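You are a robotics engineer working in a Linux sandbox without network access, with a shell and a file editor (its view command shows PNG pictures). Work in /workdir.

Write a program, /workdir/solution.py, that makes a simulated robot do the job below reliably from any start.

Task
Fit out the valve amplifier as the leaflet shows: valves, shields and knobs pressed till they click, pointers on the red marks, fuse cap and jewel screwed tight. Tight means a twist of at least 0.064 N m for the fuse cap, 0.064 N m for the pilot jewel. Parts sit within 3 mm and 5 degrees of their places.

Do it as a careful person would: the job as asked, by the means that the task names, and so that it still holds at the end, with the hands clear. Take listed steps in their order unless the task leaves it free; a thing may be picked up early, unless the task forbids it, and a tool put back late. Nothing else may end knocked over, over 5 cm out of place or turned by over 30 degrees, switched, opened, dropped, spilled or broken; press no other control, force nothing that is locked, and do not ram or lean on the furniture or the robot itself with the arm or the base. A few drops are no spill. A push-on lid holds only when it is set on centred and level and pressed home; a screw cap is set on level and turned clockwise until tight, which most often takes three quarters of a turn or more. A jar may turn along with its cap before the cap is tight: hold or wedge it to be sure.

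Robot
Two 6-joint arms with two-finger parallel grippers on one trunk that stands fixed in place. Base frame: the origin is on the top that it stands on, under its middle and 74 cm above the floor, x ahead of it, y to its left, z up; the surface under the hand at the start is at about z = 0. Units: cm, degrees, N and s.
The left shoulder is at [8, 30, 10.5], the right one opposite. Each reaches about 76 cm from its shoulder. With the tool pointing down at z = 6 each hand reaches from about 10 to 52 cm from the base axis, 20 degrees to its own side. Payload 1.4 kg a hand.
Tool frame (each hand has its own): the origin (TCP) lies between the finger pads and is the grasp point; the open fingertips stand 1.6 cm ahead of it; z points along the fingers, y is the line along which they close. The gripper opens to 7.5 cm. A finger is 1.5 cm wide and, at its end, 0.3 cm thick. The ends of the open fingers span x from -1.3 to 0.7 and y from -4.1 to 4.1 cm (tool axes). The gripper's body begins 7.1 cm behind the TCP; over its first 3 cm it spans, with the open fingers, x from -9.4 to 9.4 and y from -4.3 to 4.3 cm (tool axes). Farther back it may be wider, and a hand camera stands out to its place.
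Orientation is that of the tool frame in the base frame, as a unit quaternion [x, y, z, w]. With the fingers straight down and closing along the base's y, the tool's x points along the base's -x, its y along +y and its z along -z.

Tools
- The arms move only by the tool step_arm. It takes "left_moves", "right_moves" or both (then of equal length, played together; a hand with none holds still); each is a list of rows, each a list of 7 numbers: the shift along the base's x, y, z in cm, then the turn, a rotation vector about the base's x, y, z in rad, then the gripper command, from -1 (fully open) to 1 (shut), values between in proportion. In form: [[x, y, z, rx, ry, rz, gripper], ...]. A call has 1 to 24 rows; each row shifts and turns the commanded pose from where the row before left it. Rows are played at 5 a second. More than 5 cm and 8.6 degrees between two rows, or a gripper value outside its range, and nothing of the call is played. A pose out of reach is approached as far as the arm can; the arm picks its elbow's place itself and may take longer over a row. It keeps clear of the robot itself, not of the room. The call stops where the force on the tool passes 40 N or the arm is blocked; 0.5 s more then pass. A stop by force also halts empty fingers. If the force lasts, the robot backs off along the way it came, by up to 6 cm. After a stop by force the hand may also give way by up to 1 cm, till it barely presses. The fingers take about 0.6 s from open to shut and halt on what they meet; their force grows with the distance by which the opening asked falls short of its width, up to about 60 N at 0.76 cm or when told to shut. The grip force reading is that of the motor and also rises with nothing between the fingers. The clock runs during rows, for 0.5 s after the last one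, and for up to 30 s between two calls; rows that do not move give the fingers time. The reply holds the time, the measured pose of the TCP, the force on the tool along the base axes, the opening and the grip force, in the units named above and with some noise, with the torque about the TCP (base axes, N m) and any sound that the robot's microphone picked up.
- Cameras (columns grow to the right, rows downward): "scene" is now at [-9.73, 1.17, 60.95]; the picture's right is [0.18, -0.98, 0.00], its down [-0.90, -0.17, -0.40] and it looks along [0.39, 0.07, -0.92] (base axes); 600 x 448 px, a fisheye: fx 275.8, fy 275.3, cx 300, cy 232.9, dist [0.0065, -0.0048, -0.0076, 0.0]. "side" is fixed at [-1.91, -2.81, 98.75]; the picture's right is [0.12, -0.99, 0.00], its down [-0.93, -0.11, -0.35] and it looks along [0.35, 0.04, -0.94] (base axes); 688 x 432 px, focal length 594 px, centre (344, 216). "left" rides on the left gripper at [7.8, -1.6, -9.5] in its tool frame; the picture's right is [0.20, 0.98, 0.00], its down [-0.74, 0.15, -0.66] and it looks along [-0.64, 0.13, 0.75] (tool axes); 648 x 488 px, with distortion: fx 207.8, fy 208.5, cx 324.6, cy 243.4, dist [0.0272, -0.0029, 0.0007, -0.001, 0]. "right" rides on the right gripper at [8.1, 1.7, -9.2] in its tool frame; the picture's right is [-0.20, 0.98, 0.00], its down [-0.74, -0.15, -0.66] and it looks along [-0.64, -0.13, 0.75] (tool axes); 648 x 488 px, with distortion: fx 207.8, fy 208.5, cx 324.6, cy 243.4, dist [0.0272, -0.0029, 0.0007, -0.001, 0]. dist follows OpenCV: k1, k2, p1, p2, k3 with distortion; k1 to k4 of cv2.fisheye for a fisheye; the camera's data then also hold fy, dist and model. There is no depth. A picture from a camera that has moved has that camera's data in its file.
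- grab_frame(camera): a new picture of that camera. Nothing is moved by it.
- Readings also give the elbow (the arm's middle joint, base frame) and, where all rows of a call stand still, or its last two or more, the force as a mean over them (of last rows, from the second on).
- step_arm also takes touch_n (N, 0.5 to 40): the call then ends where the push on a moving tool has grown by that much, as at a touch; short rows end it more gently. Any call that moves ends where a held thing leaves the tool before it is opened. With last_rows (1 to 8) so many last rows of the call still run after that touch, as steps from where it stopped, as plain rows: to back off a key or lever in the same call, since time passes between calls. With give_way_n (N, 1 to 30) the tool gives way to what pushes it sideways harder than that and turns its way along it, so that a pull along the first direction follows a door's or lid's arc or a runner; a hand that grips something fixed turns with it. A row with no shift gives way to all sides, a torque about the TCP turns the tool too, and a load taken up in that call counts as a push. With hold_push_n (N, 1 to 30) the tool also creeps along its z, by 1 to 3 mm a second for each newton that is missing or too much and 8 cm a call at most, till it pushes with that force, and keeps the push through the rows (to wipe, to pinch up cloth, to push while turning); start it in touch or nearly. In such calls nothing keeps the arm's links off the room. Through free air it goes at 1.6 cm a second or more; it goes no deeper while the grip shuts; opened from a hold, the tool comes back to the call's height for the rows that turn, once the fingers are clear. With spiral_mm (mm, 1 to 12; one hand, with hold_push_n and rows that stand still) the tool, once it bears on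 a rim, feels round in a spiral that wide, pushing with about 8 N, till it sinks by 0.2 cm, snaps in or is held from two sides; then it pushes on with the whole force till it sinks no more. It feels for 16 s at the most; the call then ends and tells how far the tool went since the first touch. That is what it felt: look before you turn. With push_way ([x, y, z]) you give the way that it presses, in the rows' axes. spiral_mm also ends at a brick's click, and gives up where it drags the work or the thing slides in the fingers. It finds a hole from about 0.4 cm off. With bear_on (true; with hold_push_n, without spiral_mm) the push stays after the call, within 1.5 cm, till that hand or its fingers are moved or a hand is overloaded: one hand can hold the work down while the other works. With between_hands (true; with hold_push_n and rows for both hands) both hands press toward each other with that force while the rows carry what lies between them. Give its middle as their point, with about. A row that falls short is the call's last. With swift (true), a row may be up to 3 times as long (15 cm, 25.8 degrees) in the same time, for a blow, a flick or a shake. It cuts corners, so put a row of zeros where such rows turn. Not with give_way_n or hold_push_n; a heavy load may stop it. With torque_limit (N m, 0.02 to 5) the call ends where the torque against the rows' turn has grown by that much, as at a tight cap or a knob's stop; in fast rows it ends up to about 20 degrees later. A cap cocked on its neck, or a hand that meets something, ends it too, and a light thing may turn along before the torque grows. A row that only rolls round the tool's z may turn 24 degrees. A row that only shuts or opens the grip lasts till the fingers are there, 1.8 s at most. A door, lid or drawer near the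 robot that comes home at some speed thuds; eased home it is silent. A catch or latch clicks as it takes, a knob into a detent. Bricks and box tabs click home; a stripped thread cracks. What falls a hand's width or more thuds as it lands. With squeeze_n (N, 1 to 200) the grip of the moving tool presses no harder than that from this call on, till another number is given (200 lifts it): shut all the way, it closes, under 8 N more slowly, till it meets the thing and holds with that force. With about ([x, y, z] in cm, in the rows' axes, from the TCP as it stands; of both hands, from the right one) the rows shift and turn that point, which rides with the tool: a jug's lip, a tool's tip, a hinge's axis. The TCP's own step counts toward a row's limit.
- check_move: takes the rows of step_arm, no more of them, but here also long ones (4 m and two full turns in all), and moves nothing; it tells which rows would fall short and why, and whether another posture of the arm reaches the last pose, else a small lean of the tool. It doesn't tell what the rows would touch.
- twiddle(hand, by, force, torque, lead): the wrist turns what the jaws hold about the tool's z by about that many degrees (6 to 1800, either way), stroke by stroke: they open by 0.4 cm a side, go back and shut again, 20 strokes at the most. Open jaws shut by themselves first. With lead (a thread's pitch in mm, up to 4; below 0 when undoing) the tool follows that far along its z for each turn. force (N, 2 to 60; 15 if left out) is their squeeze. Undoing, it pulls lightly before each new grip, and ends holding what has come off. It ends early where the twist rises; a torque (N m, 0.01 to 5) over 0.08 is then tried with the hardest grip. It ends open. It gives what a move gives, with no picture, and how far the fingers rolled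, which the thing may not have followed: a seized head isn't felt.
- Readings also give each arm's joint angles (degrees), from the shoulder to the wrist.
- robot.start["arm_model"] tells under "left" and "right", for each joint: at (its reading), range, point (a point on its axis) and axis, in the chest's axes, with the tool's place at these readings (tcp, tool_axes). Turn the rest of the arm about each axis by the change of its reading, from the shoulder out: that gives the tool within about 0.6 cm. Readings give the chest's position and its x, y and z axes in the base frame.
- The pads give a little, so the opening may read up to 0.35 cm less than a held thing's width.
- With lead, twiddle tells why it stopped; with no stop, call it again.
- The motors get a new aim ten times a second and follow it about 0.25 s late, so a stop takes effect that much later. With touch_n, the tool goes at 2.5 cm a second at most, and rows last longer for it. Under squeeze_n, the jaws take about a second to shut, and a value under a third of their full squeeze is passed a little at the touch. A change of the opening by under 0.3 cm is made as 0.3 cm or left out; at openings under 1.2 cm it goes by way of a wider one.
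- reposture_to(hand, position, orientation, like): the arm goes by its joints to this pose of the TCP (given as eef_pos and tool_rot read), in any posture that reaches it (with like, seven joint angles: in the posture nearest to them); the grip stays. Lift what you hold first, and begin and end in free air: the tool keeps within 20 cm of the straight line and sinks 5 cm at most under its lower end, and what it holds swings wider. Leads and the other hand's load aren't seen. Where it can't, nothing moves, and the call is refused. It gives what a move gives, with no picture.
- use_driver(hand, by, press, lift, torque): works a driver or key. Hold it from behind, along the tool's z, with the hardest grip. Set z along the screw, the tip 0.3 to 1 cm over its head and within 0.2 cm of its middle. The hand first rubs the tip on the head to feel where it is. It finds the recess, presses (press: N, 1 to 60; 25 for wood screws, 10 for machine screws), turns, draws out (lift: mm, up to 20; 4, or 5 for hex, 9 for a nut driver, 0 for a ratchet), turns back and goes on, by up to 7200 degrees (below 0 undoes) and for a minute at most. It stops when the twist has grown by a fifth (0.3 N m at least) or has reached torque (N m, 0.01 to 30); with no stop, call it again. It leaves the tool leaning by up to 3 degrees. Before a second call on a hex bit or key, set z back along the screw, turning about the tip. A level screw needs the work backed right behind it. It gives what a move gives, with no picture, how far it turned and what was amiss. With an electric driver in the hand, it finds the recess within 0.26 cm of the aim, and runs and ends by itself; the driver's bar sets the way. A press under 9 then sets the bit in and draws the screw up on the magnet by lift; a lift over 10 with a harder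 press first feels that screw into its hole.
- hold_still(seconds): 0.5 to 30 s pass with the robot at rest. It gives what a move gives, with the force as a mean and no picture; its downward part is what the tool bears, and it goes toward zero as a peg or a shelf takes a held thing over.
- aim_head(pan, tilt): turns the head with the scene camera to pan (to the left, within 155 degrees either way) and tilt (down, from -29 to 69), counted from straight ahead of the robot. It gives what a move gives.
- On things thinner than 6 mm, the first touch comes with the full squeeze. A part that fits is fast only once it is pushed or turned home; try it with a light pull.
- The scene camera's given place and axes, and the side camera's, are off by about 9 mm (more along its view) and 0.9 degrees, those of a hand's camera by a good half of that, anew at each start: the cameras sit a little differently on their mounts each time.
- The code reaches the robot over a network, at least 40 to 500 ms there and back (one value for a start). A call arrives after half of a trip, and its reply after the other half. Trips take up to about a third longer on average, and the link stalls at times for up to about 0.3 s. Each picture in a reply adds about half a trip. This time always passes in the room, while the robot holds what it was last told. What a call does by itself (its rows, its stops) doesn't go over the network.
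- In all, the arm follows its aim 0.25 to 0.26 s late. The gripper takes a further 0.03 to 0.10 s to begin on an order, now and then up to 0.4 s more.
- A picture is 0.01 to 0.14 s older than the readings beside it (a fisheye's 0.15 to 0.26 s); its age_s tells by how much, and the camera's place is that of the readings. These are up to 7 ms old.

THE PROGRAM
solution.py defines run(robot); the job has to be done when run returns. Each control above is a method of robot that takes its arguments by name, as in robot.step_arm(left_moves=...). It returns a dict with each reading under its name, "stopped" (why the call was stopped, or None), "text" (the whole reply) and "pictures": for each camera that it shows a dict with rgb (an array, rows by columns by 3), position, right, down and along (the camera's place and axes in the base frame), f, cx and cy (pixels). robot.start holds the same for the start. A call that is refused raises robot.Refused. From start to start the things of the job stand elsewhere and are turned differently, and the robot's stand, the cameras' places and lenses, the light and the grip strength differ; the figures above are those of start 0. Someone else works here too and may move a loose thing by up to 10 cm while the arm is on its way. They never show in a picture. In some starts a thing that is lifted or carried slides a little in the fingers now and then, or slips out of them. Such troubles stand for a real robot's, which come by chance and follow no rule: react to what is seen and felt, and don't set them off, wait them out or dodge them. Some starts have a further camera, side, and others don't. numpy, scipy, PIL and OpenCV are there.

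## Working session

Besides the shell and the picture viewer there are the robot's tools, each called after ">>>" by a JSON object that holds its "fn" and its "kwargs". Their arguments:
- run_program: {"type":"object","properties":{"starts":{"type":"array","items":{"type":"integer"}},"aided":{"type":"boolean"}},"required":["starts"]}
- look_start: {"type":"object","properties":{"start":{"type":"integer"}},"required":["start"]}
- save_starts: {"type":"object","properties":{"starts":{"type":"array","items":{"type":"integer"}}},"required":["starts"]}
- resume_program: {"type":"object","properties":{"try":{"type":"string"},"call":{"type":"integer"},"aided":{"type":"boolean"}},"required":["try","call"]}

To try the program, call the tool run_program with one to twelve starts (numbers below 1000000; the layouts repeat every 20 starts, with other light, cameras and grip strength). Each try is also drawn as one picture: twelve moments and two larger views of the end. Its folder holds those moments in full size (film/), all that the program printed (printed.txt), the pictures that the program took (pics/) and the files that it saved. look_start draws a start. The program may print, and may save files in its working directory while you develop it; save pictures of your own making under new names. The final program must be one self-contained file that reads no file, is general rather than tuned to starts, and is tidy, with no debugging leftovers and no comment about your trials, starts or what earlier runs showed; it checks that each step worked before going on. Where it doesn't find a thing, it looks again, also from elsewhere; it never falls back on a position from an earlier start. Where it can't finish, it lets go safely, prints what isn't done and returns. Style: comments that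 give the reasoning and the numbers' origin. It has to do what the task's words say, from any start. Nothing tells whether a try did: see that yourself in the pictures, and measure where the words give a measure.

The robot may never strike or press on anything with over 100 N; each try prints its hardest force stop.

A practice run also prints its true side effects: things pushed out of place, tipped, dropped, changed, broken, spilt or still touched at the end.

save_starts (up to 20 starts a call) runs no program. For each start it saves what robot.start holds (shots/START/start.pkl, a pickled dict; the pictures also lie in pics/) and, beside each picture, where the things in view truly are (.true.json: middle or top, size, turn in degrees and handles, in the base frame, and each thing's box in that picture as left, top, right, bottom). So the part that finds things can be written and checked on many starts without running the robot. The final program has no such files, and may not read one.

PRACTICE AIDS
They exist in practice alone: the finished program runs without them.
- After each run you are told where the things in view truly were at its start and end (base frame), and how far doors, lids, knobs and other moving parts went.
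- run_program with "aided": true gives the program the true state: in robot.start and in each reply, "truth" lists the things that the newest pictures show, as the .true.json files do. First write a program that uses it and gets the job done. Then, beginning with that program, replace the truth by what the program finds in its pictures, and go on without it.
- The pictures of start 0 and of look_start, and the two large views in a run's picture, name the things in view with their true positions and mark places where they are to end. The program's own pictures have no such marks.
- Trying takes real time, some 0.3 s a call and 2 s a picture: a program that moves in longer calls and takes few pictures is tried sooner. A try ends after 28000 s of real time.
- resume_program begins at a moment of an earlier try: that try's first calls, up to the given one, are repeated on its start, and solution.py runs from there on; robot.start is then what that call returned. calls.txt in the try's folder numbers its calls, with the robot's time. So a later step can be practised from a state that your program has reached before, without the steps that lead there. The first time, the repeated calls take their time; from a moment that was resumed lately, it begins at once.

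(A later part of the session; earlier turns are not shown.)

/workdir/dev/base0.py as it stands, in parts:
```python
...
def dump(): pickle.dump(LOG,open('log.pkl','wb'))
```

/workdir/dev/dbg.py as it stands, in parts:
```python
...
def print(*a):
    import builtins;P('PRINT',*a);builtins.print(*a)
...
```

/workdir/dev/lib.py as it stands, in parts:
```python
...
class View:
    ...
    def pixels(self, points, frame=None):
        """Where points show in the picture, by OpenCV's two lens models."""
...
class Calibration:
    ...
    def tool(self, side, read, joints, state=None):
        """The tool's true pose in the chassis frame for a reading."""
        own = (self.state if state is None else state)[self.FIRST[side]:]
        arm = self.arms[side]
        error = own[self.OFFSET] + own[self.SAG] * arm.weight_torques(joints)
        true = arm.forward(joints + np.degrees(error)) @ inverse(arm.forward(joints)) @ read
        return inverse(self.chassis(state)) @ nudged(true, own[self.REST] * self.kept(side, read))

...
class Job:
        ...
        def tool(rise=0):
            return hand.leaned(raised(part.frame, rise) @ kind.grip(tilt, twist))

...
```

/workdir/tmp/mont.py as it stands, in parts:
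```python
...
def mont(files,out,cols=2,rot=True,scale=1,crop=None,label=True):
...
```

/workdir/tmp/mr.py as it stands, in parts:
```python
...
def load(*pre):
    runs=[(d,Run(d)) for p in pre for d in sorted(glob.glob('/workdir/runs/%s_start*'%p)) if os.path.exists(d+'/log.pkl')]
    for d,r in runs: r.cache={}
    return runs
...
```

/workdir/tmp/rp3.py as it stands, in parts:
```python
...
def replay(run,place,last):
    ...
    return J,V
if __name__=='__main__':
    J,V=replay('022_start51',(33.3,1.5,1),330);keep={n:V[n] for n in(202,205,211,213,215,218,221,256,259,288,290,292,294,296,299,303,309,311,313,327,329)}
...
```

```bash
cd /workdir/tmp; cat > q42.py <<'E'
from rp3 import *
def crop(v,p,size=300,half=5.5,text=''):
    c=v.pixels(np.array(p,float));d=np.linalg.norm(v.frame[:3,3]-p);h=half*208/d*1.15;k=size/(2*h)
    M=np.array([[-k,0,size/2+k*c[0]],[0,-k,size/2+k*c[1]]]);a=cv2.warpAffine(v.rgb.astype(np.float32),M,(size,size),flags=cv2.INTER_CUBIC)
    a=(255*(np.clip(a,0,255)/255)**.7).astype(np.uint8)[...,::-1].copy();cv2.putText(a,text,(2,14),0,.5,(0,255,255),1);return a
if __name__=='__main__':
    J,V=replay('025_start72',(32.8,5.4,1),460)
    mont([crop(V[n],[-.4,-5.8,3],text=str(n)) for n in(282,283,353,354,370,371,386,387)]+[crop(V[n],[-2.2,12.2,2],half=3.5,text=str(n)) for n in [n for n in V if 405<n<445 and np.linalg.norm(V[n].frame[:2,3]-[-2.2,12.2])<26 and V[n].marks][:8]],'a.png',cols=4,rot=False)
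    J,V=replay('025_start74',(32.6,2.5,0),420)
    for n,v in V.items():
        if n>170: print(n,v.marks,v.tool[:3,3].round(1),end=' | ')
    pickle.dump({n:v for n,v in V.items() if n>170},open('v74.pkl','wb'))
E
OMP_NUM_THREADS=1 python3 q42.py; sed -n '170,400p' ../runs/025_start74/calls.txt | awk '{printf "%s:%s:%s ",$1,int($2),substr($4,1,4)}'
```

```text
175 0 [  8.6 -23.8   2. ] | 185 17 [12.  13.6  7.9] | 186 29 [-0.4  5.7  5.8] | 191 14 [12.  13.6  7.8] | 192 27 [-0.7  5.7  4.7] | 196 15 [11.9 13.6  7.7] | 197 26 [-0.6  5.7  4.9] | 200 27 [-0.6  5.7  4.5] | 207 18 [11.9 13.5  7.6] | 208 27 [-0.7  5.7  6.9] | 212 0 [  8.8 -28.5   3.5] | 215 0 [  8.5 -28.7   2.2] | 224 11 [11.6  7.6  7.2] | 225 31 [-0.5  0.   5.6] | 229 12 [11.7  7.5  7.2] | 230 30 [-0.5  0.   5. ] | 234 11 [11.7  7.5  7.3] | 235 29 [-0.5 -0.   4.7] | 239 10 [11.7  7.4  7.3] | 240 30 [-0.5 -0.2  4.7] | 244 9 [11.9  7.4  7.3] | 245 30 [-0.5 -0.1  4.7] | 248 35 [-0.6 -0.   4.3] | 252 38 [-5.8 20.1  6.8] | 253 30 [-0.3 -0.1  5.5] | 258 37 [-5.8 20.1  6.8] | 259 28 [-0.2 -0.1  4.8] | 263 37 [-5.8 20.1  6.7] | 264 29 [-0.4 -0.   4.8] | 266 29 [-0.3  0.3  4.4] | 271 17 [ 2.9 14.2  9.9] | 272 30 [-0.3 -0.1  5.5] | 276 18 [ 2.9 14.1  9.9] | 277 30 [-0.3 -0.1  4.9] | 281 18 [ 2.9 14.1 10. ] | 282 31 [-0.6  0.1  4.7] | 286 19 [ 2.9 14.  10. ] | 288 28 [-0.4  0.1  5.1] | 292 19 [ 3. 14. 10.] | 293 31 [-0.3 -0.1  4.9] | 295 31 [-0.1  0.2  4.4] | 301 12 [11.6  7.2  7.5] | 302 34 [-0.4 -0.   5.9] | 307 8 [11.7  7.3  7.4] | 308 30 [-0.5 -0.2  4.5] | 312 10 [11.6  7.3  7.4] | 313 32 [-0.4  0.   4.9] | 315 10 [11.6  7.3  7.4] | 316 30 [-0.5 -0.1  4.9] | 321 10 [11.7  7.4  7.4] | 322 32 [-0.3  0.1  5. ] | 324 35 [-0.6  0.   4.3] | 331 14 [11.7  7.4  7.3] | 332 26 [-0.6  0.1  7.3] | 335 0 [  8.5 -33.3   3. ] | 339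 0 [  8.5 -33.7   2.2] | 348 7 [11.9  1.6 10.3] | 349 31 [-0.5 -5.8  5.8] | 353 7 [11.9  1.5 10.3] | 355 31 [-0.1 -5.7  5.3] | 357 31 [-0.2 -5.7  4.7] | 365 7 [11.9  1.5 10.4] | 366 29 [-0.4 -5.8  7.6] | 368 0 [  1.6 -21.4   4.2] | 370 0 [  1.4 -21.7   2.6] | 381 25 [ 9.6 20.3  7. ] | 382 13 [-0.4  5.7 10.7] | 386 25 [ 9.7 20.3  7.1] | 387 14 [-0.3  5.8 10.1] | 392 25 [ 9.8 20.3  7.1] | 393 13 [-0.3  5.9 10.1] | 395 28 [-0.3  5.9  4.7] | 404 23 [ 9.8 20.2  7.2] | 405 18 [-0.3  5.8  8.9] | 408 0 [  1.1 -28.    4.2] | 413 0 [  1.3 -27.9   2.7] | 170:392:step 171:394:step 172:397:step 173:397:grab 174:398:grab 175:406:step 176:408:step 177:409:grab 178:412:step 179:414:step 180:414:grab 181:417:step 182:420:step 183:422:step 184:428:step 185:430:step 186:432:step 187:435:step 188:435:grab 189:436:grab 190:440:step 191:443:step 192:445:step 193:446:grab 194:446:grab 195:451:step 196:453:step 197:454:grab 198:454:grab 199:459:step 200:461:step 201:464:step 202:464:grab 203:465:grab 204:472:step 205:474:step 206:477:step 207:477:grab 208:478:grab 209:482:step 210:483:grab 211:485:step 212:490:step 213:492:step 214:493:grab 215:494:grab 216:499:step 217:501:step 218:503:step 219:504:grab 220:505:grab 221:509:step 222:512:step 223:514:step 224:514:grab 225:515:grab 226:519:step 227:520:grab 228:522:step 229:525:step 230:527:step 231:529:step 232:530:grab 233:531:grab 234:535:step 235:537:step 236:538:grab 237:538:grab 238:543:step 239:545:step 240:548:step 241:548:grab 242:549:grab 243:554:step 244:556:step 245:559:step 246:559:grab 247:560:grab 248:565:step 249:567:step 250:569:step 251:570:grab 252:570:grab 253:574:step 254:574:grab 255:577:step 256:578:step 257:580:step 258:583:step 259:586:step 260:586:grab 261:587:grab 262:592:step 263:594:step 264:596:step 265:597:grab 266:598:grab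 267:602:step 268:605:step 269:607:step 270:608:grab 271:608:grab 272:614:step 273:614:grab 274:615:grab 275:620:step 276:622:step 277:625:step 278:625:grab 279:626:grab 280:630:step 281:631:grab 282:632:step 283:634:step 284:635:step 285:637:step 286:638:step 287:641:step 288:642:grab 289:642:grab 290:649:step 291:652:step 292:652:grab 293:655:step 294:658:step 295:658:grab 296:661:step 297:663:step 298:665:step 299:672:step 300:674:step 301:676:step 302:678:step 303:681:step 304:681:grab 305:682:grab 306:687:step 307:690:step 308:692:step 309:692:grab 310:693:grab 311:698:step 312:698:grab 313:700:step 314:701:step 315:703:step 316:704:step 317:706:step 318:707:step 319:710:step 320:711:grab 321:712:grab 322:719:step 323:719:grab 324:722:step 325:722:grab 326:726:step 327:728:step 328:730:step 329:734:step 330:740:step 331:742:step 332:745:step 333:747:step 334:750:step 335:750:grab 336:751:grab 337:756:step 338:758:step 339:761:step 340:761:grab 341:762:grab 342:767:step 343:769:step 344:772:step 345:772:grab 346:773:grab 347:780:step 348:780:grab 349:782:step 350:783:step 351:785:step 352:786:step 353:787:step 354:789:step 355:791:step 356:794:step 357:794:grab 358:795:grab 359:802:step 360:804:step 361:805:grab 362:808:step 363:810:step 364:812:step 365:813:grab 366:816:step 367:818:step 368:820:step 369:826:step 370:828:step 371:830:step 372:832:step 373:835:step 374:835:grab 375:836:grab 376:842:step 377:844:step 378:846:step 379:847:grab 380:847:grab 381:855:step 382:855:grab 383:857:step 384:858:step 385:860:step 386:861:step 387:862:step 388:864:step 389:866:step 390:869:step 391:869:grab 392:870:grab 393:877:step 394:879:step 395:880:grab 396:883:step 397:885:step 398:887:step 399:888:grab 400:891:step 
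```

View /workdir/tmp/a.png

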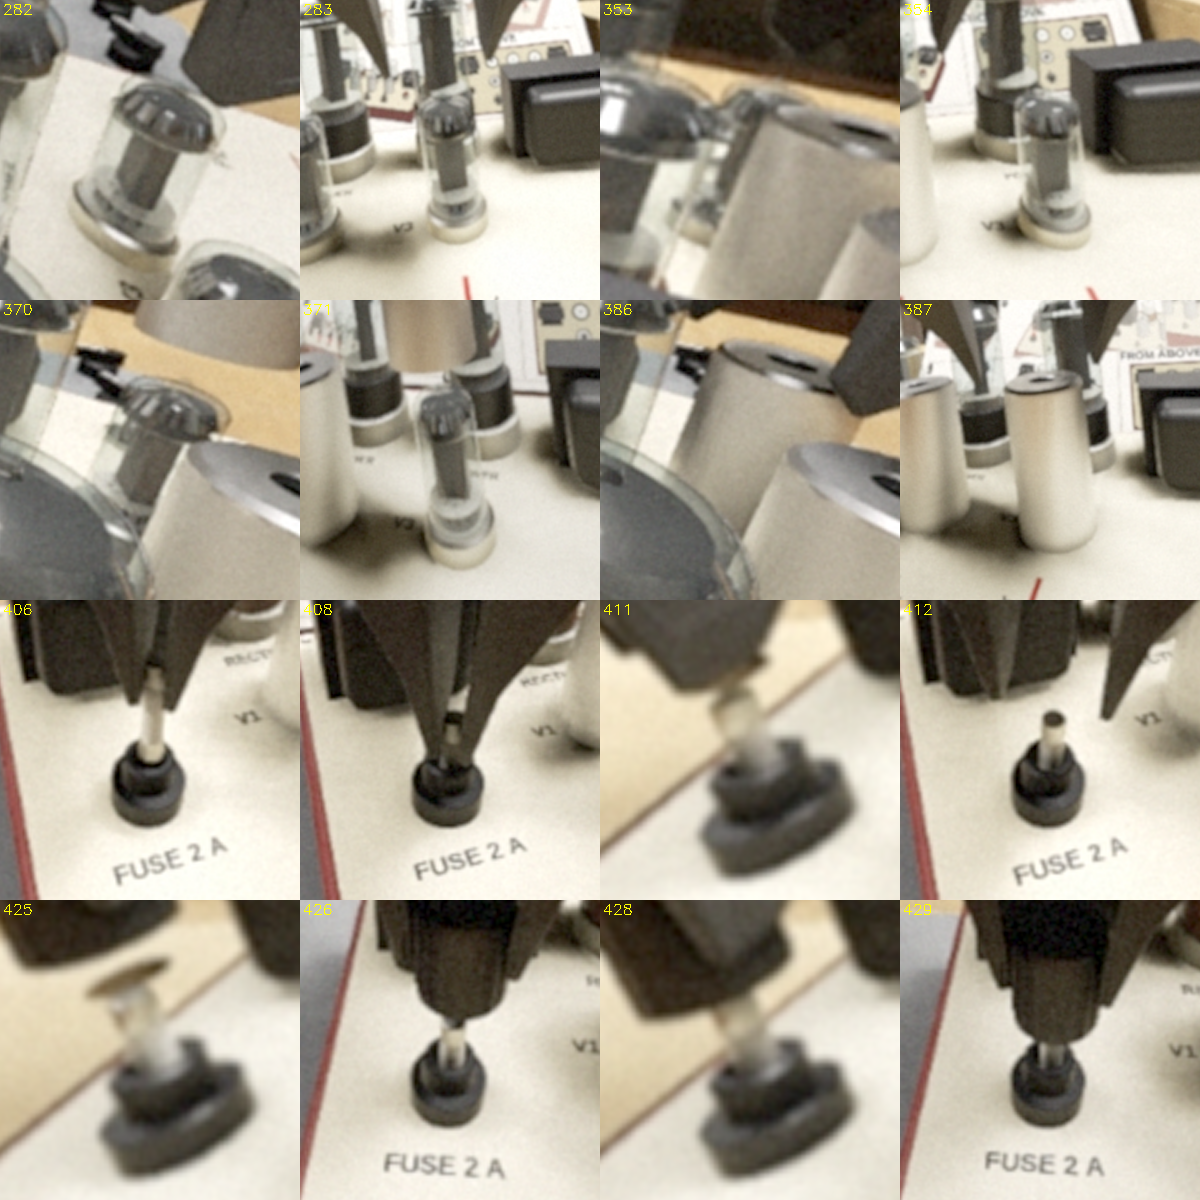

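```bash
cd /workdir/tmp; cat > q43.py <<'E'
from q42 import *
V=pickle.load(open('v74.pkl','rb'))
mont([crop(V[n],[-.4,0,2.5],size=256,half=4.2,text=str(n)) for n in(229,230,244,245,248,258,259,263,264,266,276,277,292,293,295,312,313,321,322,324)],'a.png',cols=5,rot=False)
E
python3 q43.py
```

```text
(no output)
```

View /workdir/tmp/a.png

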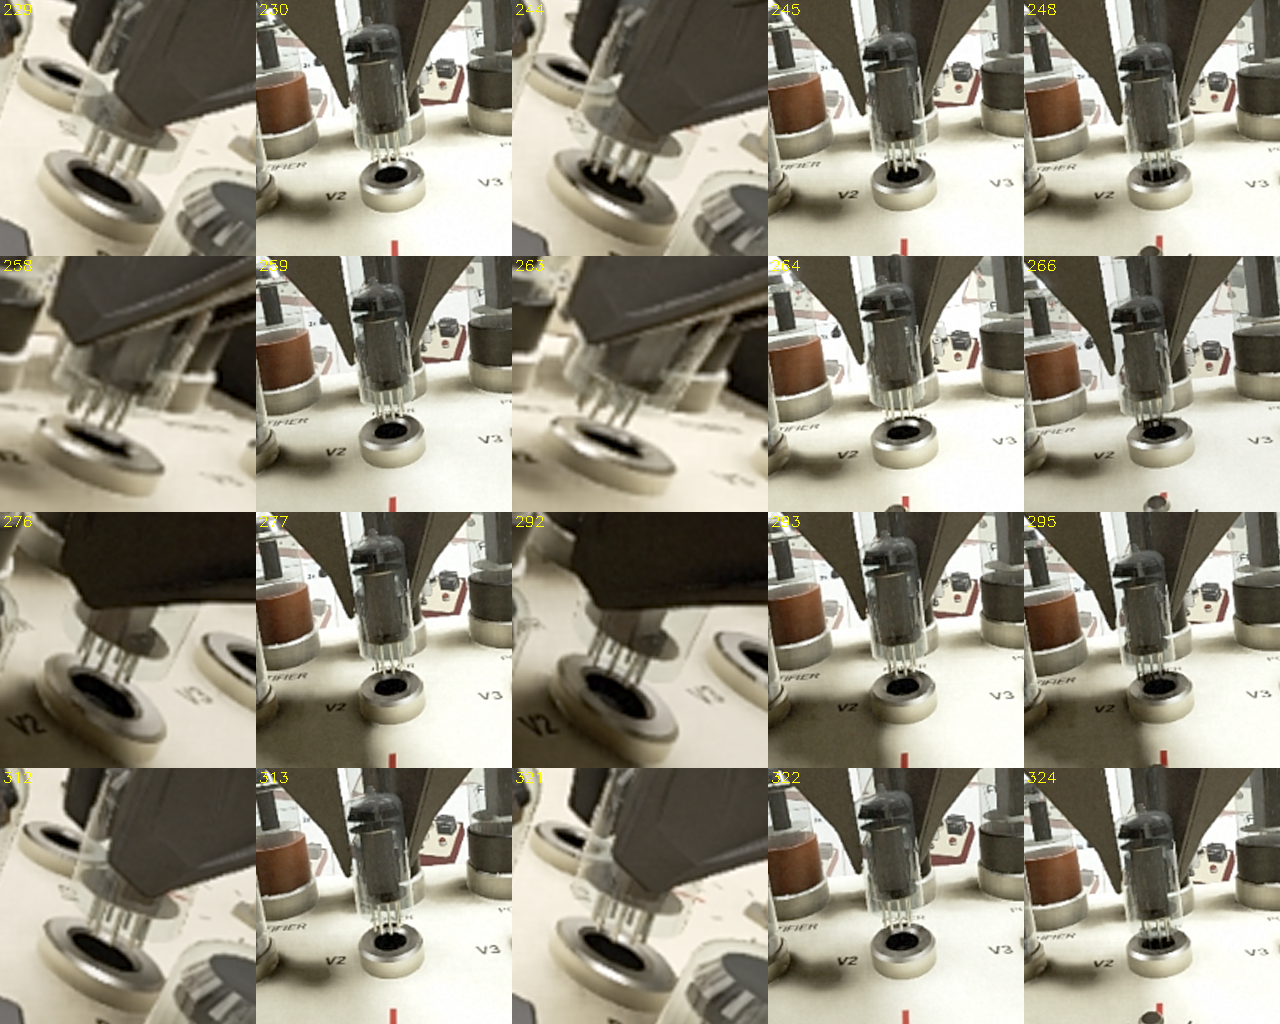

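```bash
cd /workdir; md5sum solution.py
```

```text
ec8d6f42f6549df984c78179a6d41b3d  solution.py
```

>>> {"fn": "run_program", "kwargs": {"starts": [84,85,86,87,88,89,90,91,105,107,108,109]}}

```text
start 84: the program ran to its end; ended at 1342 s after 688 calls; force stops 0; side effects: none; picture: runs/026_start84/film.png
truly, at the start (base frame, cm): amplifier chassis middle [32.5, 2.0, 6.4], turned -90.0 degrees; mains fuse middle [34.5, 33.0, 2.7], turned -90.0 degrees; rectifier valve middle [34.5, 26.5, 5.6], turned -90.0 degrees; power valve middle [41.0, 33.0, 6.3], turned -90.0 degrees; power valve middle [41.0, 26.5, 6.3], turned -90.0 degrees; preamp valve middle [41.5, -21.5, 3.8], turned -90.0 degrees; preamp valve middle [41.5, -26.5, 3.8], turned -90.0 degrees; preamp valve middle [41.5, -31.5, 3.8], turned -90.0 degrees; valve shield middle [34.0, -19.5, 4.0], turned -90.0 degrees; valve shield middle [34.0, -25.7, 4.0], turned -90.0 degrees; valve shield middle [34.0, -31.9, 4.0], turned -90.0 degrees; fuse cap middle [26.8, 32.0, 2.5], turned -90.0 degrees; pilot jewel middle [26.8, 25.5, 2.1], turned -90.0 degrees; pointer knob middle [27.0, -19.1, 2.2], turned -55.0 degrees; pointer knob middle [26.9, -25.6, 2.2], turned -140.0 degrees; pointer knob middle [27.0, -31.5, 2.2], turned -75.0 degrees
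truly, at the end (base frame, cm): amplifier chassis middle [32.5, 2.0, 6.4], turned -90.0 degrees; rectifier valve middle [37.3, 7.8, 10.5], turned -160.0 degrees; power valve middle [37.3, -3.8, 11.2], turned -174.0 degrees; power valve middle [37.3, 2.0, 11.2], turned -147.0 degrees; preamp valve middle [32.1, 7.8, 9.3], turned -77.0 degrees; preamp valve middle [32.1, 2.0, 9.3], turned -85.0 degrees; preamp valve middle [32.1, -3.8, 9.3], turned -71.0 degrees; valve shield middle [32.1, 7.8, 9.4], turned -86.0 degrees; valve shield middle [32.1, 2.0, 9.4], turned -90.0 degrees; valve shield middle [32.1, -3.8, 9.4], turned -60.0 degrees; fuse cap middle [30.3, 14.2, 8.8], turned -108.0 degrees; pilot jewel middle [30.3, -10.2, 7.8], turned -125.0 degrees; pointer knob middle [27.4, 7.8, 7.9], turned -90.0 degrees; pointer knob middle [27.4, 2.0, 7.9], turned -90.0 degrees; pointer knob middle [27.4, -3.8, 7.9], turned -90.0 degrees; amplifier job board middle [34.0, 2.0, 1.5], turned -90.0 degrees
All parts are fitted.

start 85: the program ran to its end; ended at 1432 s after 689 calls; force stops 0; side effects: none; picture: runs/026_start85/film.png
truly, at the start (base frame, cm): amplifier chassis middle [27.5, -2.6, 6.4], turned -91.0 degrees; mains fuse middle [30.2, 28.3, 2.7], turned -91.0 degrees; rectifier valve middle [30.1, 21.8, 5.6], turned -91.0 degrees; power valve middle [36.7, 28.1, 6.3], turned -91.0 degrees; power valve middle [36.6, 21.6, 6.3], turned -91.0 degrees; preamp valve middle [35.9, -26.4, 3.8], turned -91.0 degrees; preamp valve middle [35.8, -31.4, 3.8], turned -91.0 degrees; preamp valve middle [35.6, -36.4, 3.8], turned -91.0 degrees; valve shield middle [28.4, -24.2, 4.0], turned -91.0 degrees; valve shield middle [28.3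, -30.4, 4.0], turned -91.0 degrees; valve shield middle [28.1, -36.6, 4.0], turned -91.0 degrees; fuse cap middle [22.5, 27.5, 2.5], turned -91.0 degrees; pilot jewel middle [22.3, 21.0, 2.1], turned -91.0 degrees; pointer knob middle [21.4, -23.6, 2.2], turned -56.0 degrees; pointer knob middle [21.2, -30.1, 2.2], turned -141.0 degrees; pointer knob middle [21.2, -36.0, 2.2], turned -76.0 degrees
truly, at the end (base frame, cm): amplifier chassis middle [27.5, -2.6, 6.4], turned -91.0 degrees; rectifier valve middle [32.4, 3.0, 10.5], turned -159.0 degrees; power valve middle [32.1, -8.6, 11.2], turned -174.0 degrees; power valve middle [32.3, -2.8, 11.2], turned -147.0 degrees; preamp valve middle [27.2, 3.2, 9.3], turned -80.0 degrees; preamp valve middle [27.1, -2.6, 9.3], turned -75.0 degrees; preamp valve middle [26.9, -8.4, 9.3], turned -71.0 degrees; valve shield middle [27.2, 3.2, 9.4], turned -68.0 degrees; valve shield middle [27.1, -2.6, 9.4], turned -47.0 degrees; valve shield middle [26.9, -8.4, 9.4], turned -18.0 degrees; fuse cap middle [25.6, 9.6, 8.8], turned -107.0 degrees; pilot jewel middle [25.0, -14.8, 7.8], turned -110.0 degrees; pointer knob middle [22.4, -2.5, 7.9], turned -92.0 degrees; pointer knob middle [22.6, 3.3, 7.9], turned -92.0 degrees; pointer knob middle [22.3, -8.3, 7.9], turned -92.0 degrees; amplifier job board middle [29.0, -2.7, 1.5], turned -91.0 degrees
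All parts are fitted.

start 86: the program ran to its end; ended at 1353 s after 679 calls; force stops 0; side effects: none; picture: runs/026_start86/film.png
truly, at the start (base frame, cm): amplifier chassis middle [32.5, 2.0, 6.4], turned -90.0 degrees; mains fuse middle [34.5, 33.0, 2.7], turned -90.0 degrees; rectifier valve middle [34.5, 26.5, 5.6], turned -90.0 degrees; power valve middle [41.0, 33.0, 6.3], turned -90.0 degrees; power valve middle [41.0, 26.5, 6.3], turned -90.0 degrees; preamp valve middle [41.5, -21.5, 3.8], turned -90.0 degrees; preamp valve middle [41.5, -26.5, 3.8], turned -90.0 degrees; preamp valve middle [41.5, -31.5, 3.8], turned -90.0 degrees; valve shield middle [34.0, -19.5, 4.0], turned -90.0 degrees; valve shield middle [34.0, -25.7, 4.0], turned -90.0 degrees; valve shield middle [34.0, -31.9, 4.0], turned -90.0 degrees; fuse cap middle [26.8, 32.0, 2.5], turned -90.0 degrees; pilot jewel middle [26.8, 25.5, 2.1], turned -90.0 degrees; pointer knob middle [27.0, -19.1, 2.2], turned -55.0 degrees; pointer knob middle [26.9, -25.6, 2.2], turned -140.0 degrees; pointer knob middle [27.0, -31.5, 2.2], turned -75.0 degrees
truly, at the end (base frame, cm): amplifier chassis middle [32.5, 2.0, 6.4], turned -90.0 degrees; rectifier valve middle [37.3, 7.8, 10.5], turned -148.0 degrees; power valve middle [37.3, -3.8, 11.2], turned -172.0 degrees; power valve middle [37.3, 2.0, 11.2], turned -145.0 degrees; preamp valve middle [32.1, 7.8, 9.3], turned -78.0 degrees; preamp valve middle [32.1, 2.0, 9.3], turned -87.0 degrees; preamp valve middle [32.1, -3.8, 9.3], turned -81.0 degrees; valve shield middle [32.1, 7.8, 9.4], turned -86.0 degrees; valve shield middle [32.1, 2.0, 9.4], turned -87.0 degrees; valve shield middle [32.1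, -3.8, 9.4], turned -60.0 degrees; fuse cap middle [30.3, 14.2, 8.8], turned -106.0 degrees; pilot jewel middle [30.3, -10.2, 7.8], turned -156.0 degrees; pointer knob middle [27.5, 7.8, 7.9], turned -91.0 degrees; pointer knob middle [27.5, 2.0, 7.9], turned -90.0 degrees; pointer knob middle [27.5, -3.8, 7.9], turned -91.0 degrees; amplifier job board middle [34.0, 2.0, 1.5], turned -90.0 degrees
All parts are fitted.

start 87: the program ran to its end; ended at 1468 s after 696 calls; force stops 0; side effects: none; picture: runs/026_start87/film.png
truly, at the start (base frame, cm): amplifier chassis middle [28.2, 1.7, 6.4], turned -92.0 degrees; mains fuse middle [31.2, 32.7, 2.7], turned -92.0 degrees; rectifier valve middle [31.0, 26.2, 5.6], turned -92.0 degrees; power valve middle [37.7, 32.4, 6.3], turned -92.0 degrees; power valve middle [37.5, 25.9, 6.3], turned -92.0 degrees; preamp valve middle [36.4, -22.0, 3.8], turned -92.0 degrees; preamp valve middle [36.2, -27.0, 3.8], turned -92.0 degrees; preamp valve middle [36.1, -32.0, 3.8], turned -92.0 degrees; valve shield middle [29.0, -19.8, 4.0], turned -92.0 degrees; valve shield middle [28.8, -26.0, 4.0], turned -92.0 degrees; valve shield middle [28.6, -32.2, 4.0], turned -92.0 degrees; fuse cap middle [23.5, 31.9, 2.5], turned -92.0 degrees; pilot jewel middle [23.3, 25.4, 2.1], turned -92.0 degrees; pointer knob middle [22.0, -19.1, 2.2], turned -57.0 degrees; pointer knob middle [21.7, -25.6, 2.2], turned -142.0 degrees; pointer knob middle [21.6, -31.6, 2.2], turned -77.0 degrees
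truly, at the end (base frame, cm): amplifier chassis middle [28.2, 1.7, 6.4], turned -92.0 degrees; rectifier valve middle [33.2, 7.4, 10.5], turned -154.0 degrees; power valve middle [32.8, -4.2, 11.2], turned -170.0 degrees; power valve middle [33.0, 1.6, 11.2], turned -141.0 degrees; preamp valve middle [28.0, 7.6, 9.3], turned -77.0 degrees; preamp valve middle [27.8, 1.8, 9.3], turned -82.0 degrees; preamp valve middle [27.6, -4.0, 9.3], turned -77.0 degrees; valve shield middle [28.0, 7.5, 9.4], turned -95.0 degrees; valve shield middle [27.8, 1.8, 9.4], turned -57.0 degrees; valve shield middle [27.6, -4.0, 9.4], turned -33.0 degrees; fuse cap middle [26.4, 14.0, 8.8], turned -53.0 degrees; pilot jewel middle [25.6, -10.4, 7.8], turned -111.0 degrees; pointer knob middle [23.3, 7.7, 7.9], turned -92.0 degrees; pointer knob middle [23.1, 1.9, 7.9], turned -92.0 degrees; pointer knob middle [22.9, -3.9, 7.9], turned -92.0 degrees; amplifier job board middle [29.7, 1.7, 1.5], turned -92.0 degrees
All parts are fitted.

start 88: the program ran to its end; ended at 1451 s after 732 calls; force stops 0; side effects: none; picture: runs/026_start88/film.png
truly, at the start (base frame, cm): amplifier chassis middle [27.5, -3.0, 6.4], turned -90.0 degrees; mains fuse middle [29.5, 28.0, 2.7], turned -90.0 degrees; rectifier valve middle [29.5, 21.5, 5.6], turned -90.0 degrees; power valve middle [36.0, 28.0, 6.3], turned -90.0 degrees; power valve middle [36.0, 21.5, 6.3], turned -90.0 degrees; preamp valve middle [36.5, -26.5, 3.8], turned -90.0 degrees; preamp valve middle [36.5, -31.5, 3.8], turned -90.0 degrees; preamp valve middle [36.5, -36.5, 3.8], turned -90.0 degrees; valve shield middle [29.0, -24.5, 4.0], turned -90.0 degrees; valve shield middle [29.0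, -30.7, 4.0], turned -90.0 degrees; valve shield middle [29.0, -36.9, 4.0], turned -90.0 degrees; fuse cap middle [21.8, 27.0, 2.5], turned -90.0 degrees; pilot jewel middle [21.8, 20.5, 2.1], turned -90.0 degrees; pointer knob middle [22.0, -24.1, 2.2], turned -55.0 degrees; pointer knob middle [21.9, -30.6, 2.2], turned -140.0 degrees; pointer knob middle [22.0, -36.5, 2.2], turned -75.0 degrees
truly, at the end (base frame, cm): amplifier chassis middle [27.5, -3.0, 6.4], turned -90.0 degrees; rectifier valve middle [32.3, 2.8, 10.5], turned -136.0 degrees; power valve middle [32.3, -8.8, 11.2], turned -162.0 degrees; power valve middle [32.3, -3.0, 11.2], turned -145.0 degrees; preamp valve middle [27.1, 2.8, 9.3], turned -72.0 degrees; preamp valve middle [27.1, -3.0, 9.3], turned -76.0 degrees; preamp valve middle [27.1, -8.8, 9.3], turned -65.0 degrees; valve shield middle [27.1, 2.8, 9.4], turned -87.0 degrees; valve shield middle [27.1, -3.0, 9.4], turned -67.0 degrees; valve shield middle [27.1, -8.8, 9.4], turned -51.0 degrees; fuse cap middle [25.3, 9.2, 8.8], turned -101.0 degrees; pilot jewel middle [25.3, -15.2, 7.8], turned -85.0 degrees; pointer knob middle [22.5, -3.0, 7.9], turned -91.0 degrees; pointer knob middle [22.5, 2.8, 7.9], turned -91.0 degrees; pointer knob middle [22.5, -8.8, 7.9], turned -91.0 degrees; amplifier job board middle [29.0, -3.0, 1.5], turned -90.0 degrees
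All parts are fitted.

start 89: the program ran to its end; ended at 1342 s after 657 calls; force stops 0; side effects: none; picture: runs/026_start89/film.png
truly, at the start (base frame, cm): amplifier chassis middle [32.5, 7.0, 6.4], turned -90.0 degrees; mains fuse middle [34.5, 38.0, 2.7], turned -90.0 degrees; rectifier valve middle [34.5, 31.5, 5.6], turned -90.0 degrees; power valve middle [41.0, 38.0, 6.3], turned -90.0 degrees; power valve middle [41.0, 31.5, 6.3], turned -90.0 degrees; preamp valve middle [41.5, -16.5, 3.8], turned -90.0 degrees; preamp valve middle [41.5, -21.5, 3.8], turned -90.0 degrees; preamp valve middle [41.5, -26.5, 3.8], turned -90.0 degrees; valve shield middle [34.0, -14.5, 4.0], turned -90.0 degrees; valve shield middle [34.0, -20.7, 4.0], turned -90.0 degrees; valve shield middle [34.0, -26.9, 4.0], turned -90.0 degrees; fuse cap middle [26.8, 37.0, 2.5], turned -90.0 degrees; pilot jewel middle [26.8, 30.5, 2.1], turned -90.0 degrees; pointer knob middle [27.0, -14.1, 2.2], turned -55.0 degrees; pointer knob middle [26.9, -20.6, 2.2], turned -140.0 degrees; pointer knob middle [27.0, -26.5, 2.2], turned -75.0 degrees
truly, at the end (base frame, cm): amplifier chassis middle [32.5, 7.0, 6.4], turned -90.0 degrees; rectifier valve middle [37.3, 12.8, 10.5], turned -154.0 degrees; power valve middle [37.3, 1.2, 11.2], turned 111.0 degrees; power valve middle [37.3, 7.0, 11.2], turned -151.0 degrees; preamp valve middle [32.1, 12.8, 9.3], turned -72.0 degrees; preamp valve middle [32.1, 7.0, 9.3], turned -88.0 degrees; preamp valve middle [32.1, 1.2, 9.3], turned -73.0 degrees; valve shield middle [32.1, 12.8, 9.4], turned -85.0 degrees; valve shield middle [32.1, 7.0, 9.4], turned -85.0 degrees; valve shield middle [32.1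, 1.2, 9.4], turned -67.0 degrees; fuse cap middle [30.3, 19.2, 8.8], turned -115.0 degrees; pilot jewel middle [30.3, -5.2, 7.8], turned -139.0 degrees; pointer knob middle [27.4, 12.8, 7.9], turned -90.0 degrees; pointer knob middle [27.4, 7.0, 7.9], turned -90.0 degrees; pointer knob middle [27.4, 1.2, 7.9], turned -90.0 degrees; amplifier job board middle [34.0, 7.0, 1.5], turned -90.0 degrees
All parts are fitted.

start 90: the program ran to its end; ended at 1497 s after 751 calls; force stops 0; side effects: none; picture: runs/026_start90/film.png
truly, at the start (base frame, cm): amplifier chassis middle [32.5, -3.0, 6.4], turned -90.0 degrees; mains fuse middle [34.5, 28.0, 2.7], turned -90.0 degrees; rectifier valve middle [34.5, 21.5, 5.6], turned -90.0 degrees; power valve middle [41.0, 28.0, 6.3], turned -90.0 degrees; power valve middle [41.0, 21.5, 6.3], turned -90.0 degrees; preamp valve middle [41.5, -26.5, 3.8], turned -90.0 degrees; preamp valve middle [41.5, -31.5, 3.8], turned -90.0 degrees; preamp valve middle [41.5, -36.5, 3.8], turned -90.0 degrees; valve shield middle [34.0, -24.5, 4.0], turned -90.0 degrees; valve shield middle [34.0, -30.7, 4.0], turned -90.0 degrees; valve shield middle [34.0, -36.9, 4.0], turned -90.0 degrees; fuse cap middle [26.8, 27.0, 2.5], turned -90.0 degrees; pilot jewel middle [26.8, 20.5, 2.1], turned -90.0 degrees; pointer knob middle [27.0, -24.1, 2.2], turned -55.0 degrees; pointer knob middle [26.9, -30.6, 2.2], turned -140.0 degrees; pointer knob middle [27.0, -36.5, 2.2], turned -75.0 degrees
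truly, at the end (base frame, cm): amplifier chassis middle [32.5, -3.0, 6.4], turned -90.0 degrees; rectifier valve middle [37.3, 2.8, 10.5], turned -143.0 degrees; power valve middle [37.3, -8.8, 11.2], turned -152.0 degrees; power valve middle [37.3, -3.0, 11.3], turned -142.0 degrees; preamp valve middle [32.1, 2.8, 9.3], turned -76.0 degrees; preamp valve middle [32.1, -3.0, 9.3], turned -72.0 degrees; preamp valve middle [32.1, -8.8, 9.3], turned -71.0 degrees; valve shield middle [32.1, 2.8, 9.4], turned -90.0 degrees; valve shield middle [32.1, -3.0, 9.4], turned -74.0 degrees; valve shield middle [32.1, -8.8, 9.4], turned -49.0 degrees; fuse cap middle [30.3, 9.2, 8.8], turned -105.0 degrees; pilot jewel middle [30.3, -15.2, 7.8], turned -112.0 degrees; pointer knob middle [27.4, 2.8, 7.9], turned -90.0 degrees; pointer knob middle [27.4, -3.0, 7.9], turned -91.0 degrees; pointer knob middle [27.4, -8.8, 7.9], turned -90.0 degrees; amplifier job board middle [34.0, -3.0, 1.5], turned -90.0 degrees
All parts are fitted.

start 91: the program ran to its end; ended at 1348 s after 671 calls; force stops 1, the hardest at 40 N; side effects: none; picture: runs/026_start91/film.png
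truly, at the start (base frame, cm): amplifier chassis middle [33.3, 1.5, 6.4], turned -89.0 degrees; mains fuse middle [34.8, 32.6, 2.7], turned -89.0 degrees; rectifier valve middle [34.9, 26.1, 5.6], turned -89.0 degrees; power valve middle [41.3, 32.7, 6.3], turned -89.0 degrees; power valve middle [41.4, 26.2, 6.3], turned -89.0 degrees; preamp valve middle [42.7, -21.8, 3.8], turned -89.0 degrees; preamp valve middle [42.8, -26.8, 3.8], turned -89.0 degrees; preamp valve middle [42.9, -31.8, 3.8], turned -89.0 degrees; valve shield middle [35.2, -19.9, 4.0], turned -89.0 degrees; valve shield middle [35.3, -26.1, 4.0], turned -89.0 degrees; valve shield middle [35.4, -32.3, 4.0], turned -89.0 degrees; fuse cap middle [27.1, 31.4, 2.5], turned -89.0 degrees; pilot jewel middle [27.2, 24.9, 2.1], turned -89.0 degrees; pointer knob middle [28.2, -19.6, 2.2], turned -54.0 degrees; pointer knob middle [28.2, -26.1, 2.2], turned -139.0 degrees; pointer knob middle [28.4, -32.1, 2.2], turned -74.0 degrees
truly, at the end (base frame, cm): amplifier chassis middle [33.3, 1.5, 6.4], turned -89.0 degrees; rectifier valve middle [38.0, 7.4, 10.5], turned -156.0 degrees; power valve middle [38.2, -4.2, 11.2], turned -170.0 degrees; power valve middle [38.1, 1.6, 11.2], turned -154.0 degrees; preamp valve middle [32.8, 7.3, 9.3], turned -76.0 degrees; preamp valve middle [32.9, 1.5, 9.3], turned -84.0 degrees; preamp valve middle [33.0, -4.3, 9.3], turned -71.0 degrees; valve shield middle [32.8, 7.3, 9.4], turned -84.0 degrees; valve shield middle [32.9, 1.5, 9.4], turned -77.0 degrees; valve shield middle [33.0, -4.3, 9.4], turned -48.0 degrees; fuse cap middle [30.9, 13.7, 8.8], turned -101.0 degrees; pilot jewel middle [31.3, -10.7, 7.8], turned -153.0 degrees; pointer knob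 middle [28.1, 7.2, 7.9], turned -89.0 degrees; pointer knob middle [28.3, 1.4, 7.9], turned -89.0 degrees; pointer knob middle [28.4, -4.4, 7.9], turned -90.0 degrees; amplifier job board middle [34.8, 1.5, 1.5], turned -89.0 degrees
All parts are fitted.

start 105: the program ran to its end; ended at 1392 s after 705 calls; force stops 1, the hardest at 40 N; side effects: none; picture: runs/026_start105/film.png
truly, at the start (base frame, cm): amplifier chassis middle [27.5, -2.6, 6.4], turned -91.0 degrees; mains fuse middle [30.2, 28.3, 2.7], turned -91.0 degrees; rectifier valve middle [30.1, 21.8, 5.6], turned -91.0 degrees; power valve middle [36.7, 28.1, 6.3], turned -91.0 degrees; power valve middle [36.6, 21.6, 6.3], turned -91.0 degrees; preamp valve middle [35.9, -26.4, 3.8], turned -91.0 degrees; preamp valve middle [35.8, -31.4, 3.8], turned -91.0 degrees; preamp valve middle [35.6, -36.4, 3.8], turned -91.0 degrees; valve shield middle [28.4, -24.2, 4.0], turned -91.0 degrees; valve shield middle [28.3, -30.4, 4.0], turned -91.0 degrees; valve shield middle [28.1, -36.6, 4.0], turned -91.0 degrees; fuse cap middle [22.5, 27.5, 2.5], turned -91.0 degrees; pilot jewel middle [22.3, 21.0, 2.1], turned -91.0 degrees; pointer knob middle [21.4, -23.6, 2.2], turned -56.0 degrees; pointer knob middle [21.2, -30.1, 2.2], turned -141.0 degrees; pointer knob middle [21.2, -36.0, 2.2], turned -76.0 degrees
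truly, at the end (base frame, cm): amplifier chassis middle [27.5, -2.6, 6.4], turned -91.0 degrees; rectifier valve middle [32.4, 3.0, 10.5], turned -158.0 degrees; power valve middle [32.1, -8.6, 11.2], turned -164.0 degrees; power valve middle [32.3, -2.8, 11.2], turned -147.0 degrees; preamp valve middle [27.2, 3.2, 9.3], turned -80.0 degrees; preamp valve middle [27.1, -2.6, 9.3], turned -65.0 degrees; preamp valve middle [26.9, -8.4, 9.3], turned -71.0 degrees; valve shield middle [27.2, 3.2, 9.4], turned -68.0 degrees; valve shield middle [27.1, -2.6, 9.4], turned -57.0 degrees; valve shield middle [26.9, -8.4, 9.4], turned -17.0 degrees; fuse cap middle [25.6, 9.6, 8.8], turned -106.0 degrees; pilot jewel middle [25.0, -14.8, 7.8], turned -104.0 degrees; pointer knob middle [22.6, 3.3, 7.9], turned -92.0 degrees; pointer knob middle [22.3, -8.3, 7.9], turned -92.0 degrees; pointer knob middle [22.4, -2.5, 7.9], turned -91.0 degrees; amplifier job board middle [29.0, -2.7, 1.5], turned -91.0 degrees
All parts are fitted.

start 107: the program ran to its end; ended at 1604 s after 744 calls; force stops 0; side effects: none; picture: runs/026_start107/film.png
truly, at the start (base frame, cm): amplifier chassis middle [28.2, 1.7, 6.4], turned -92.0 degrees; mains fuse middle [31.2, 32.7, 2.7], turned -92.0 degrees; rectifier valve middle [31.0, 26.2, 5.6], turned -92.0 degrees; power valve middle [37.7, 32.4, 6.3], turned -92.0 degrees; power valve middle [37.5, 25.9, 6.3], turned -92.0 degrees; preamp valve middle [36.4, -22.0, 3.8], turned -92.0 degrees; preamp valve middle [36.2, -27.0, 3.8], turned -92.0 degrees; preamp valve middle [36.1, -32.0, 3.8], turned -92.0 degrees; valve shield middle [29.0, -19.8, 4.0], turned -92.0 degrees; valve shield middle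 [28.8, -26.0, 4.0], turned -92.0 degrees; valve shield middle [28.6, -32.2, 4.0], turned -92.0 degrees; fuse cap middle [23.5, 31.9, 2.5], turned -92.0 degrees; pilot jewel middle [23.3, 25.4, 2.1], turned -92.0 degrees; pointer knob middle [22.0, -19.1, 2.2], turned -57.0 degrees; pointer knob middle [21.7, -25.6, 2.2], turned -142.0 degrees; pointer knob middle [21.6, -31.6, 2.2], turned -77.0 degrees
truly, at the end (base frame, cm): amplifier chassis middle [28.2, 1.7, 6.4], turned -92.0 degrees; rectifier valve middle [33.2, 7.4, 10.5], turned -154.0 degrees; power valve middle [32.8, -4.2, 11.2], turned -170.0 degrees; power valve middle [33.0, 1.6, 11.2], turned -141.0 degrees; preamp valve middle [28.0, 7.6, 9.3], turned -86.0 degrees; preamp valve middle [27.8, 1.8, 9.3], turned -92.0 degrees; preamp valve middle [27.6, -4.0, 9.3], turned -77.0 degrees; valve shield middle [28.0, 7.5, 9.4], turned -21.0 degrees; valve shield middle [27.8, 1.7, 9.4], turned -57.0 degrees; valve shield middle [27.6, -4.0, 9.4], turned -35.0 degrees; fuse cap middle [26.4, 14.0, 8.8], turned -54.0 degrees; pilot jewel middle [25.6, -10.4, 7.8], turned -111.0 degrees; pointer knob middle [23.3, 7.7, 7.9], turned -92.0 degrees; pointer knob middle [23.1, 1.9, 7.9], turned -92.0 degrees; pointer knob middle [23.0, -3.9, 7.9], turned -92.0 degrees; amplifier job board middle [29.7, 1.7, 1.5], turned -92.0 degrees
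All parts are fitted.

start 108: the program ran to its end; ended at 1422 s after 647 calls; force stops 0; side effects: none; picture: runs/026_start108/film.png
truly, at the start (base frame, cm): amplifier chassis middle [27.5, -3.0, 6.4], turned -90.0 degrees; mains fuse middle [29.5, 28.0, 2.7], turned -90.0 degrees; rectifier valve middle [29.5, 21.5, 5.6], turned -90.0 degrees; power valve middle [36.0, 28.0, 6.3], turned -90.0 degrees; power valve middle [36.0, 21.5, 6.3], turned -90.0 degrees; preamp valve middle [36.5, -26.5, 3.8], turned -90.0 degrees; preamp valve middle [36.5, -31.5, 3.8], turned -90.0 degrees; preamp valve middle [36.5, -36.5, 3.8], turned -90.0 degrees; valve shield middle [29.0, -24.5, 4.0], turned -90.0 degrees; valve shield middle [29.0, -30.7, 4.0], turned -90.0 degrees; valve shield middle [29.0, -36.9, 4.0], turned -90.0 degrees; fuse cap middle [21.8, 27.0, 2.5], turned -90.0 degrees; pilot jewel middle [21.8, 20.5, 2.1], turned -90.0 degrees; pointer knob middle [22.0, -24.1, 2.2], turned -55.0 degrees; pointer knob middle [21.9, -30.6, 2.2], turned -140.0 degrees; pointer knob middle [22.0, -36.5, 2.2], turned -75.0 degrees
truly, at the end (base frame, cm): amplifier chassis middle [27.5, -3.0, 6.4], turned -90.0 degrees; rectifier valve middle [32.3, 2.8, 10.5], turned -136.0 degrees; power valve middle [32.3, -8.8, 11.2], turned -162.0 degrees; power valve middle [32.3, -3.0, 11.2], turned -145.0 degrees; preamp valve middle [27.1, 2.8, 9.3], turned -71.0 degrees; preamp valve middle [27.1, -3.0, 9.3], turned -67.0 degrees; preamp valve middle [27.1, -8.8, 9.3], turned -65.0 degrees; valve shield middle [27.1, 2.8, 9.4], turned -88.0 degrees; valve shield middle [27.1, -3.0, 9.4], turned -67.0 degrees; valve shield middle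 [27.1, -8.8, 9.4], turned -52.0 degrees; fuse cap middle [25.3, 9.2, 8.8], turned -112.0 degrees; pilot jewel middle [25.3, -15.2, 7.8], turned -85.0 degrees; pointer knob middle [22.5, -3.0, 7.9], turned -90.0 degrees; pointer knob middle [22.5, 2.8, 7.9], turned -90.0 degrees; pointer knob middle [22.5, -8.8, 7.9], turned -90.0 degrees; amplifier job board middle [29.0, -3.0, 1.5], turned -90.0 degrees
All parts are fitted.

start 109: the program ran to its end; ended at 1514 s after 675 calls; force stops 1, the hardest at 40 N; side effects: none; picture: runs/026_start109/film.png
truly, at the start (base frame, cm): amplifier chassis middle [32.5, 7.0, 6.4], turned -90.0 degrees; mains fuse middle [34.5, 38.0, 2.7], turned -90.0 degrees; rectifier valve middle [34.5, 31.5, 5.6], turned -90.0 degrees; power valve middle [41.0, 38.0, 6.3], turned -90.0 degrees; power valve middle [41.0, 31.5, 6.3], turned -90.0 degrees; preamp valve middle [41.5, -16.5, 3.8], turned -90.0 degrees; preamp valve middle [41.5, -21.5, 3.8], turned -90.0 degrees; preamp valve middle [41.5, -26.5, 3.8], turned -90.0 degrees; valve shield middle [34.0, -14.5, 4.0], turned -90.0 degrees; valve shield middle [34.0, -20.7, 4.0], turned -90.0 degrees; valve shield middle [34.0, -26.9, 4.0], turned -90.0 degrees; fuse cap middle [26.8, 37.0, 2.5], turned -90.0 degrees; pilot jewel middle [26.8, 30.5, 2.1], turned -90.0 degrees; pointer knob middle [27.0, -14.1, 2.2], turned -55.0 degrees; pointer knob middle [26.9, -20.6, 2.2], turned -140.0 degrees; pointer knob middle [27.0, -26.5, 2.2], turned -75.0 degrees
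truly, at the end (base frame, cm): amplifier chassis middle [32.5, 7.0, 6.4], turned -90.0 degrees; rectifier valve middle [37.3, 12.8, 10.5], turned -154.0 degrees; power valve middle [37.3, 1.2, 11.2], turned 121.0 degrees; power valve middle [37.3, 7.0, 11.2], turned -151.0 degrees; preamp valve middle [32.1, 12.8, 9.3], turned -72.0 degrees; preamp valve middle [32.1, 7.0, 9.3], turned -78.0 degrees; preamp valve middle [32.1, 1.2, 9.3], turned -86.0 degrees; valve shield middle [32.1, 12.8, 9.4], turned -83.0 degrees; valve shield middle [32.1, 7.0, 9.4], turned -84.0 degrees; valve shield middle [32.1, 1.2, 9.4], turned -65.0 degrees; fuse cap middle [30.3, 19.2, 8.8], turned -112.0 degrees; pilot jewel middle [30.3, -5.2, 7.8], turned -138.0 degrees; pointer knob middle [27.4, 12.8, 7.9], turned -91.0 degrees; pointer knob middle [27.4, 7.0, 7.9], turned -91.0 degrees; pointer knob middle [27.4, 1.2, 7.9], turned -90.0 degrees; amplifier job board middle [34.0, 7.0, 1.5], turned -90.0 degrees
All parts are fitted.
```

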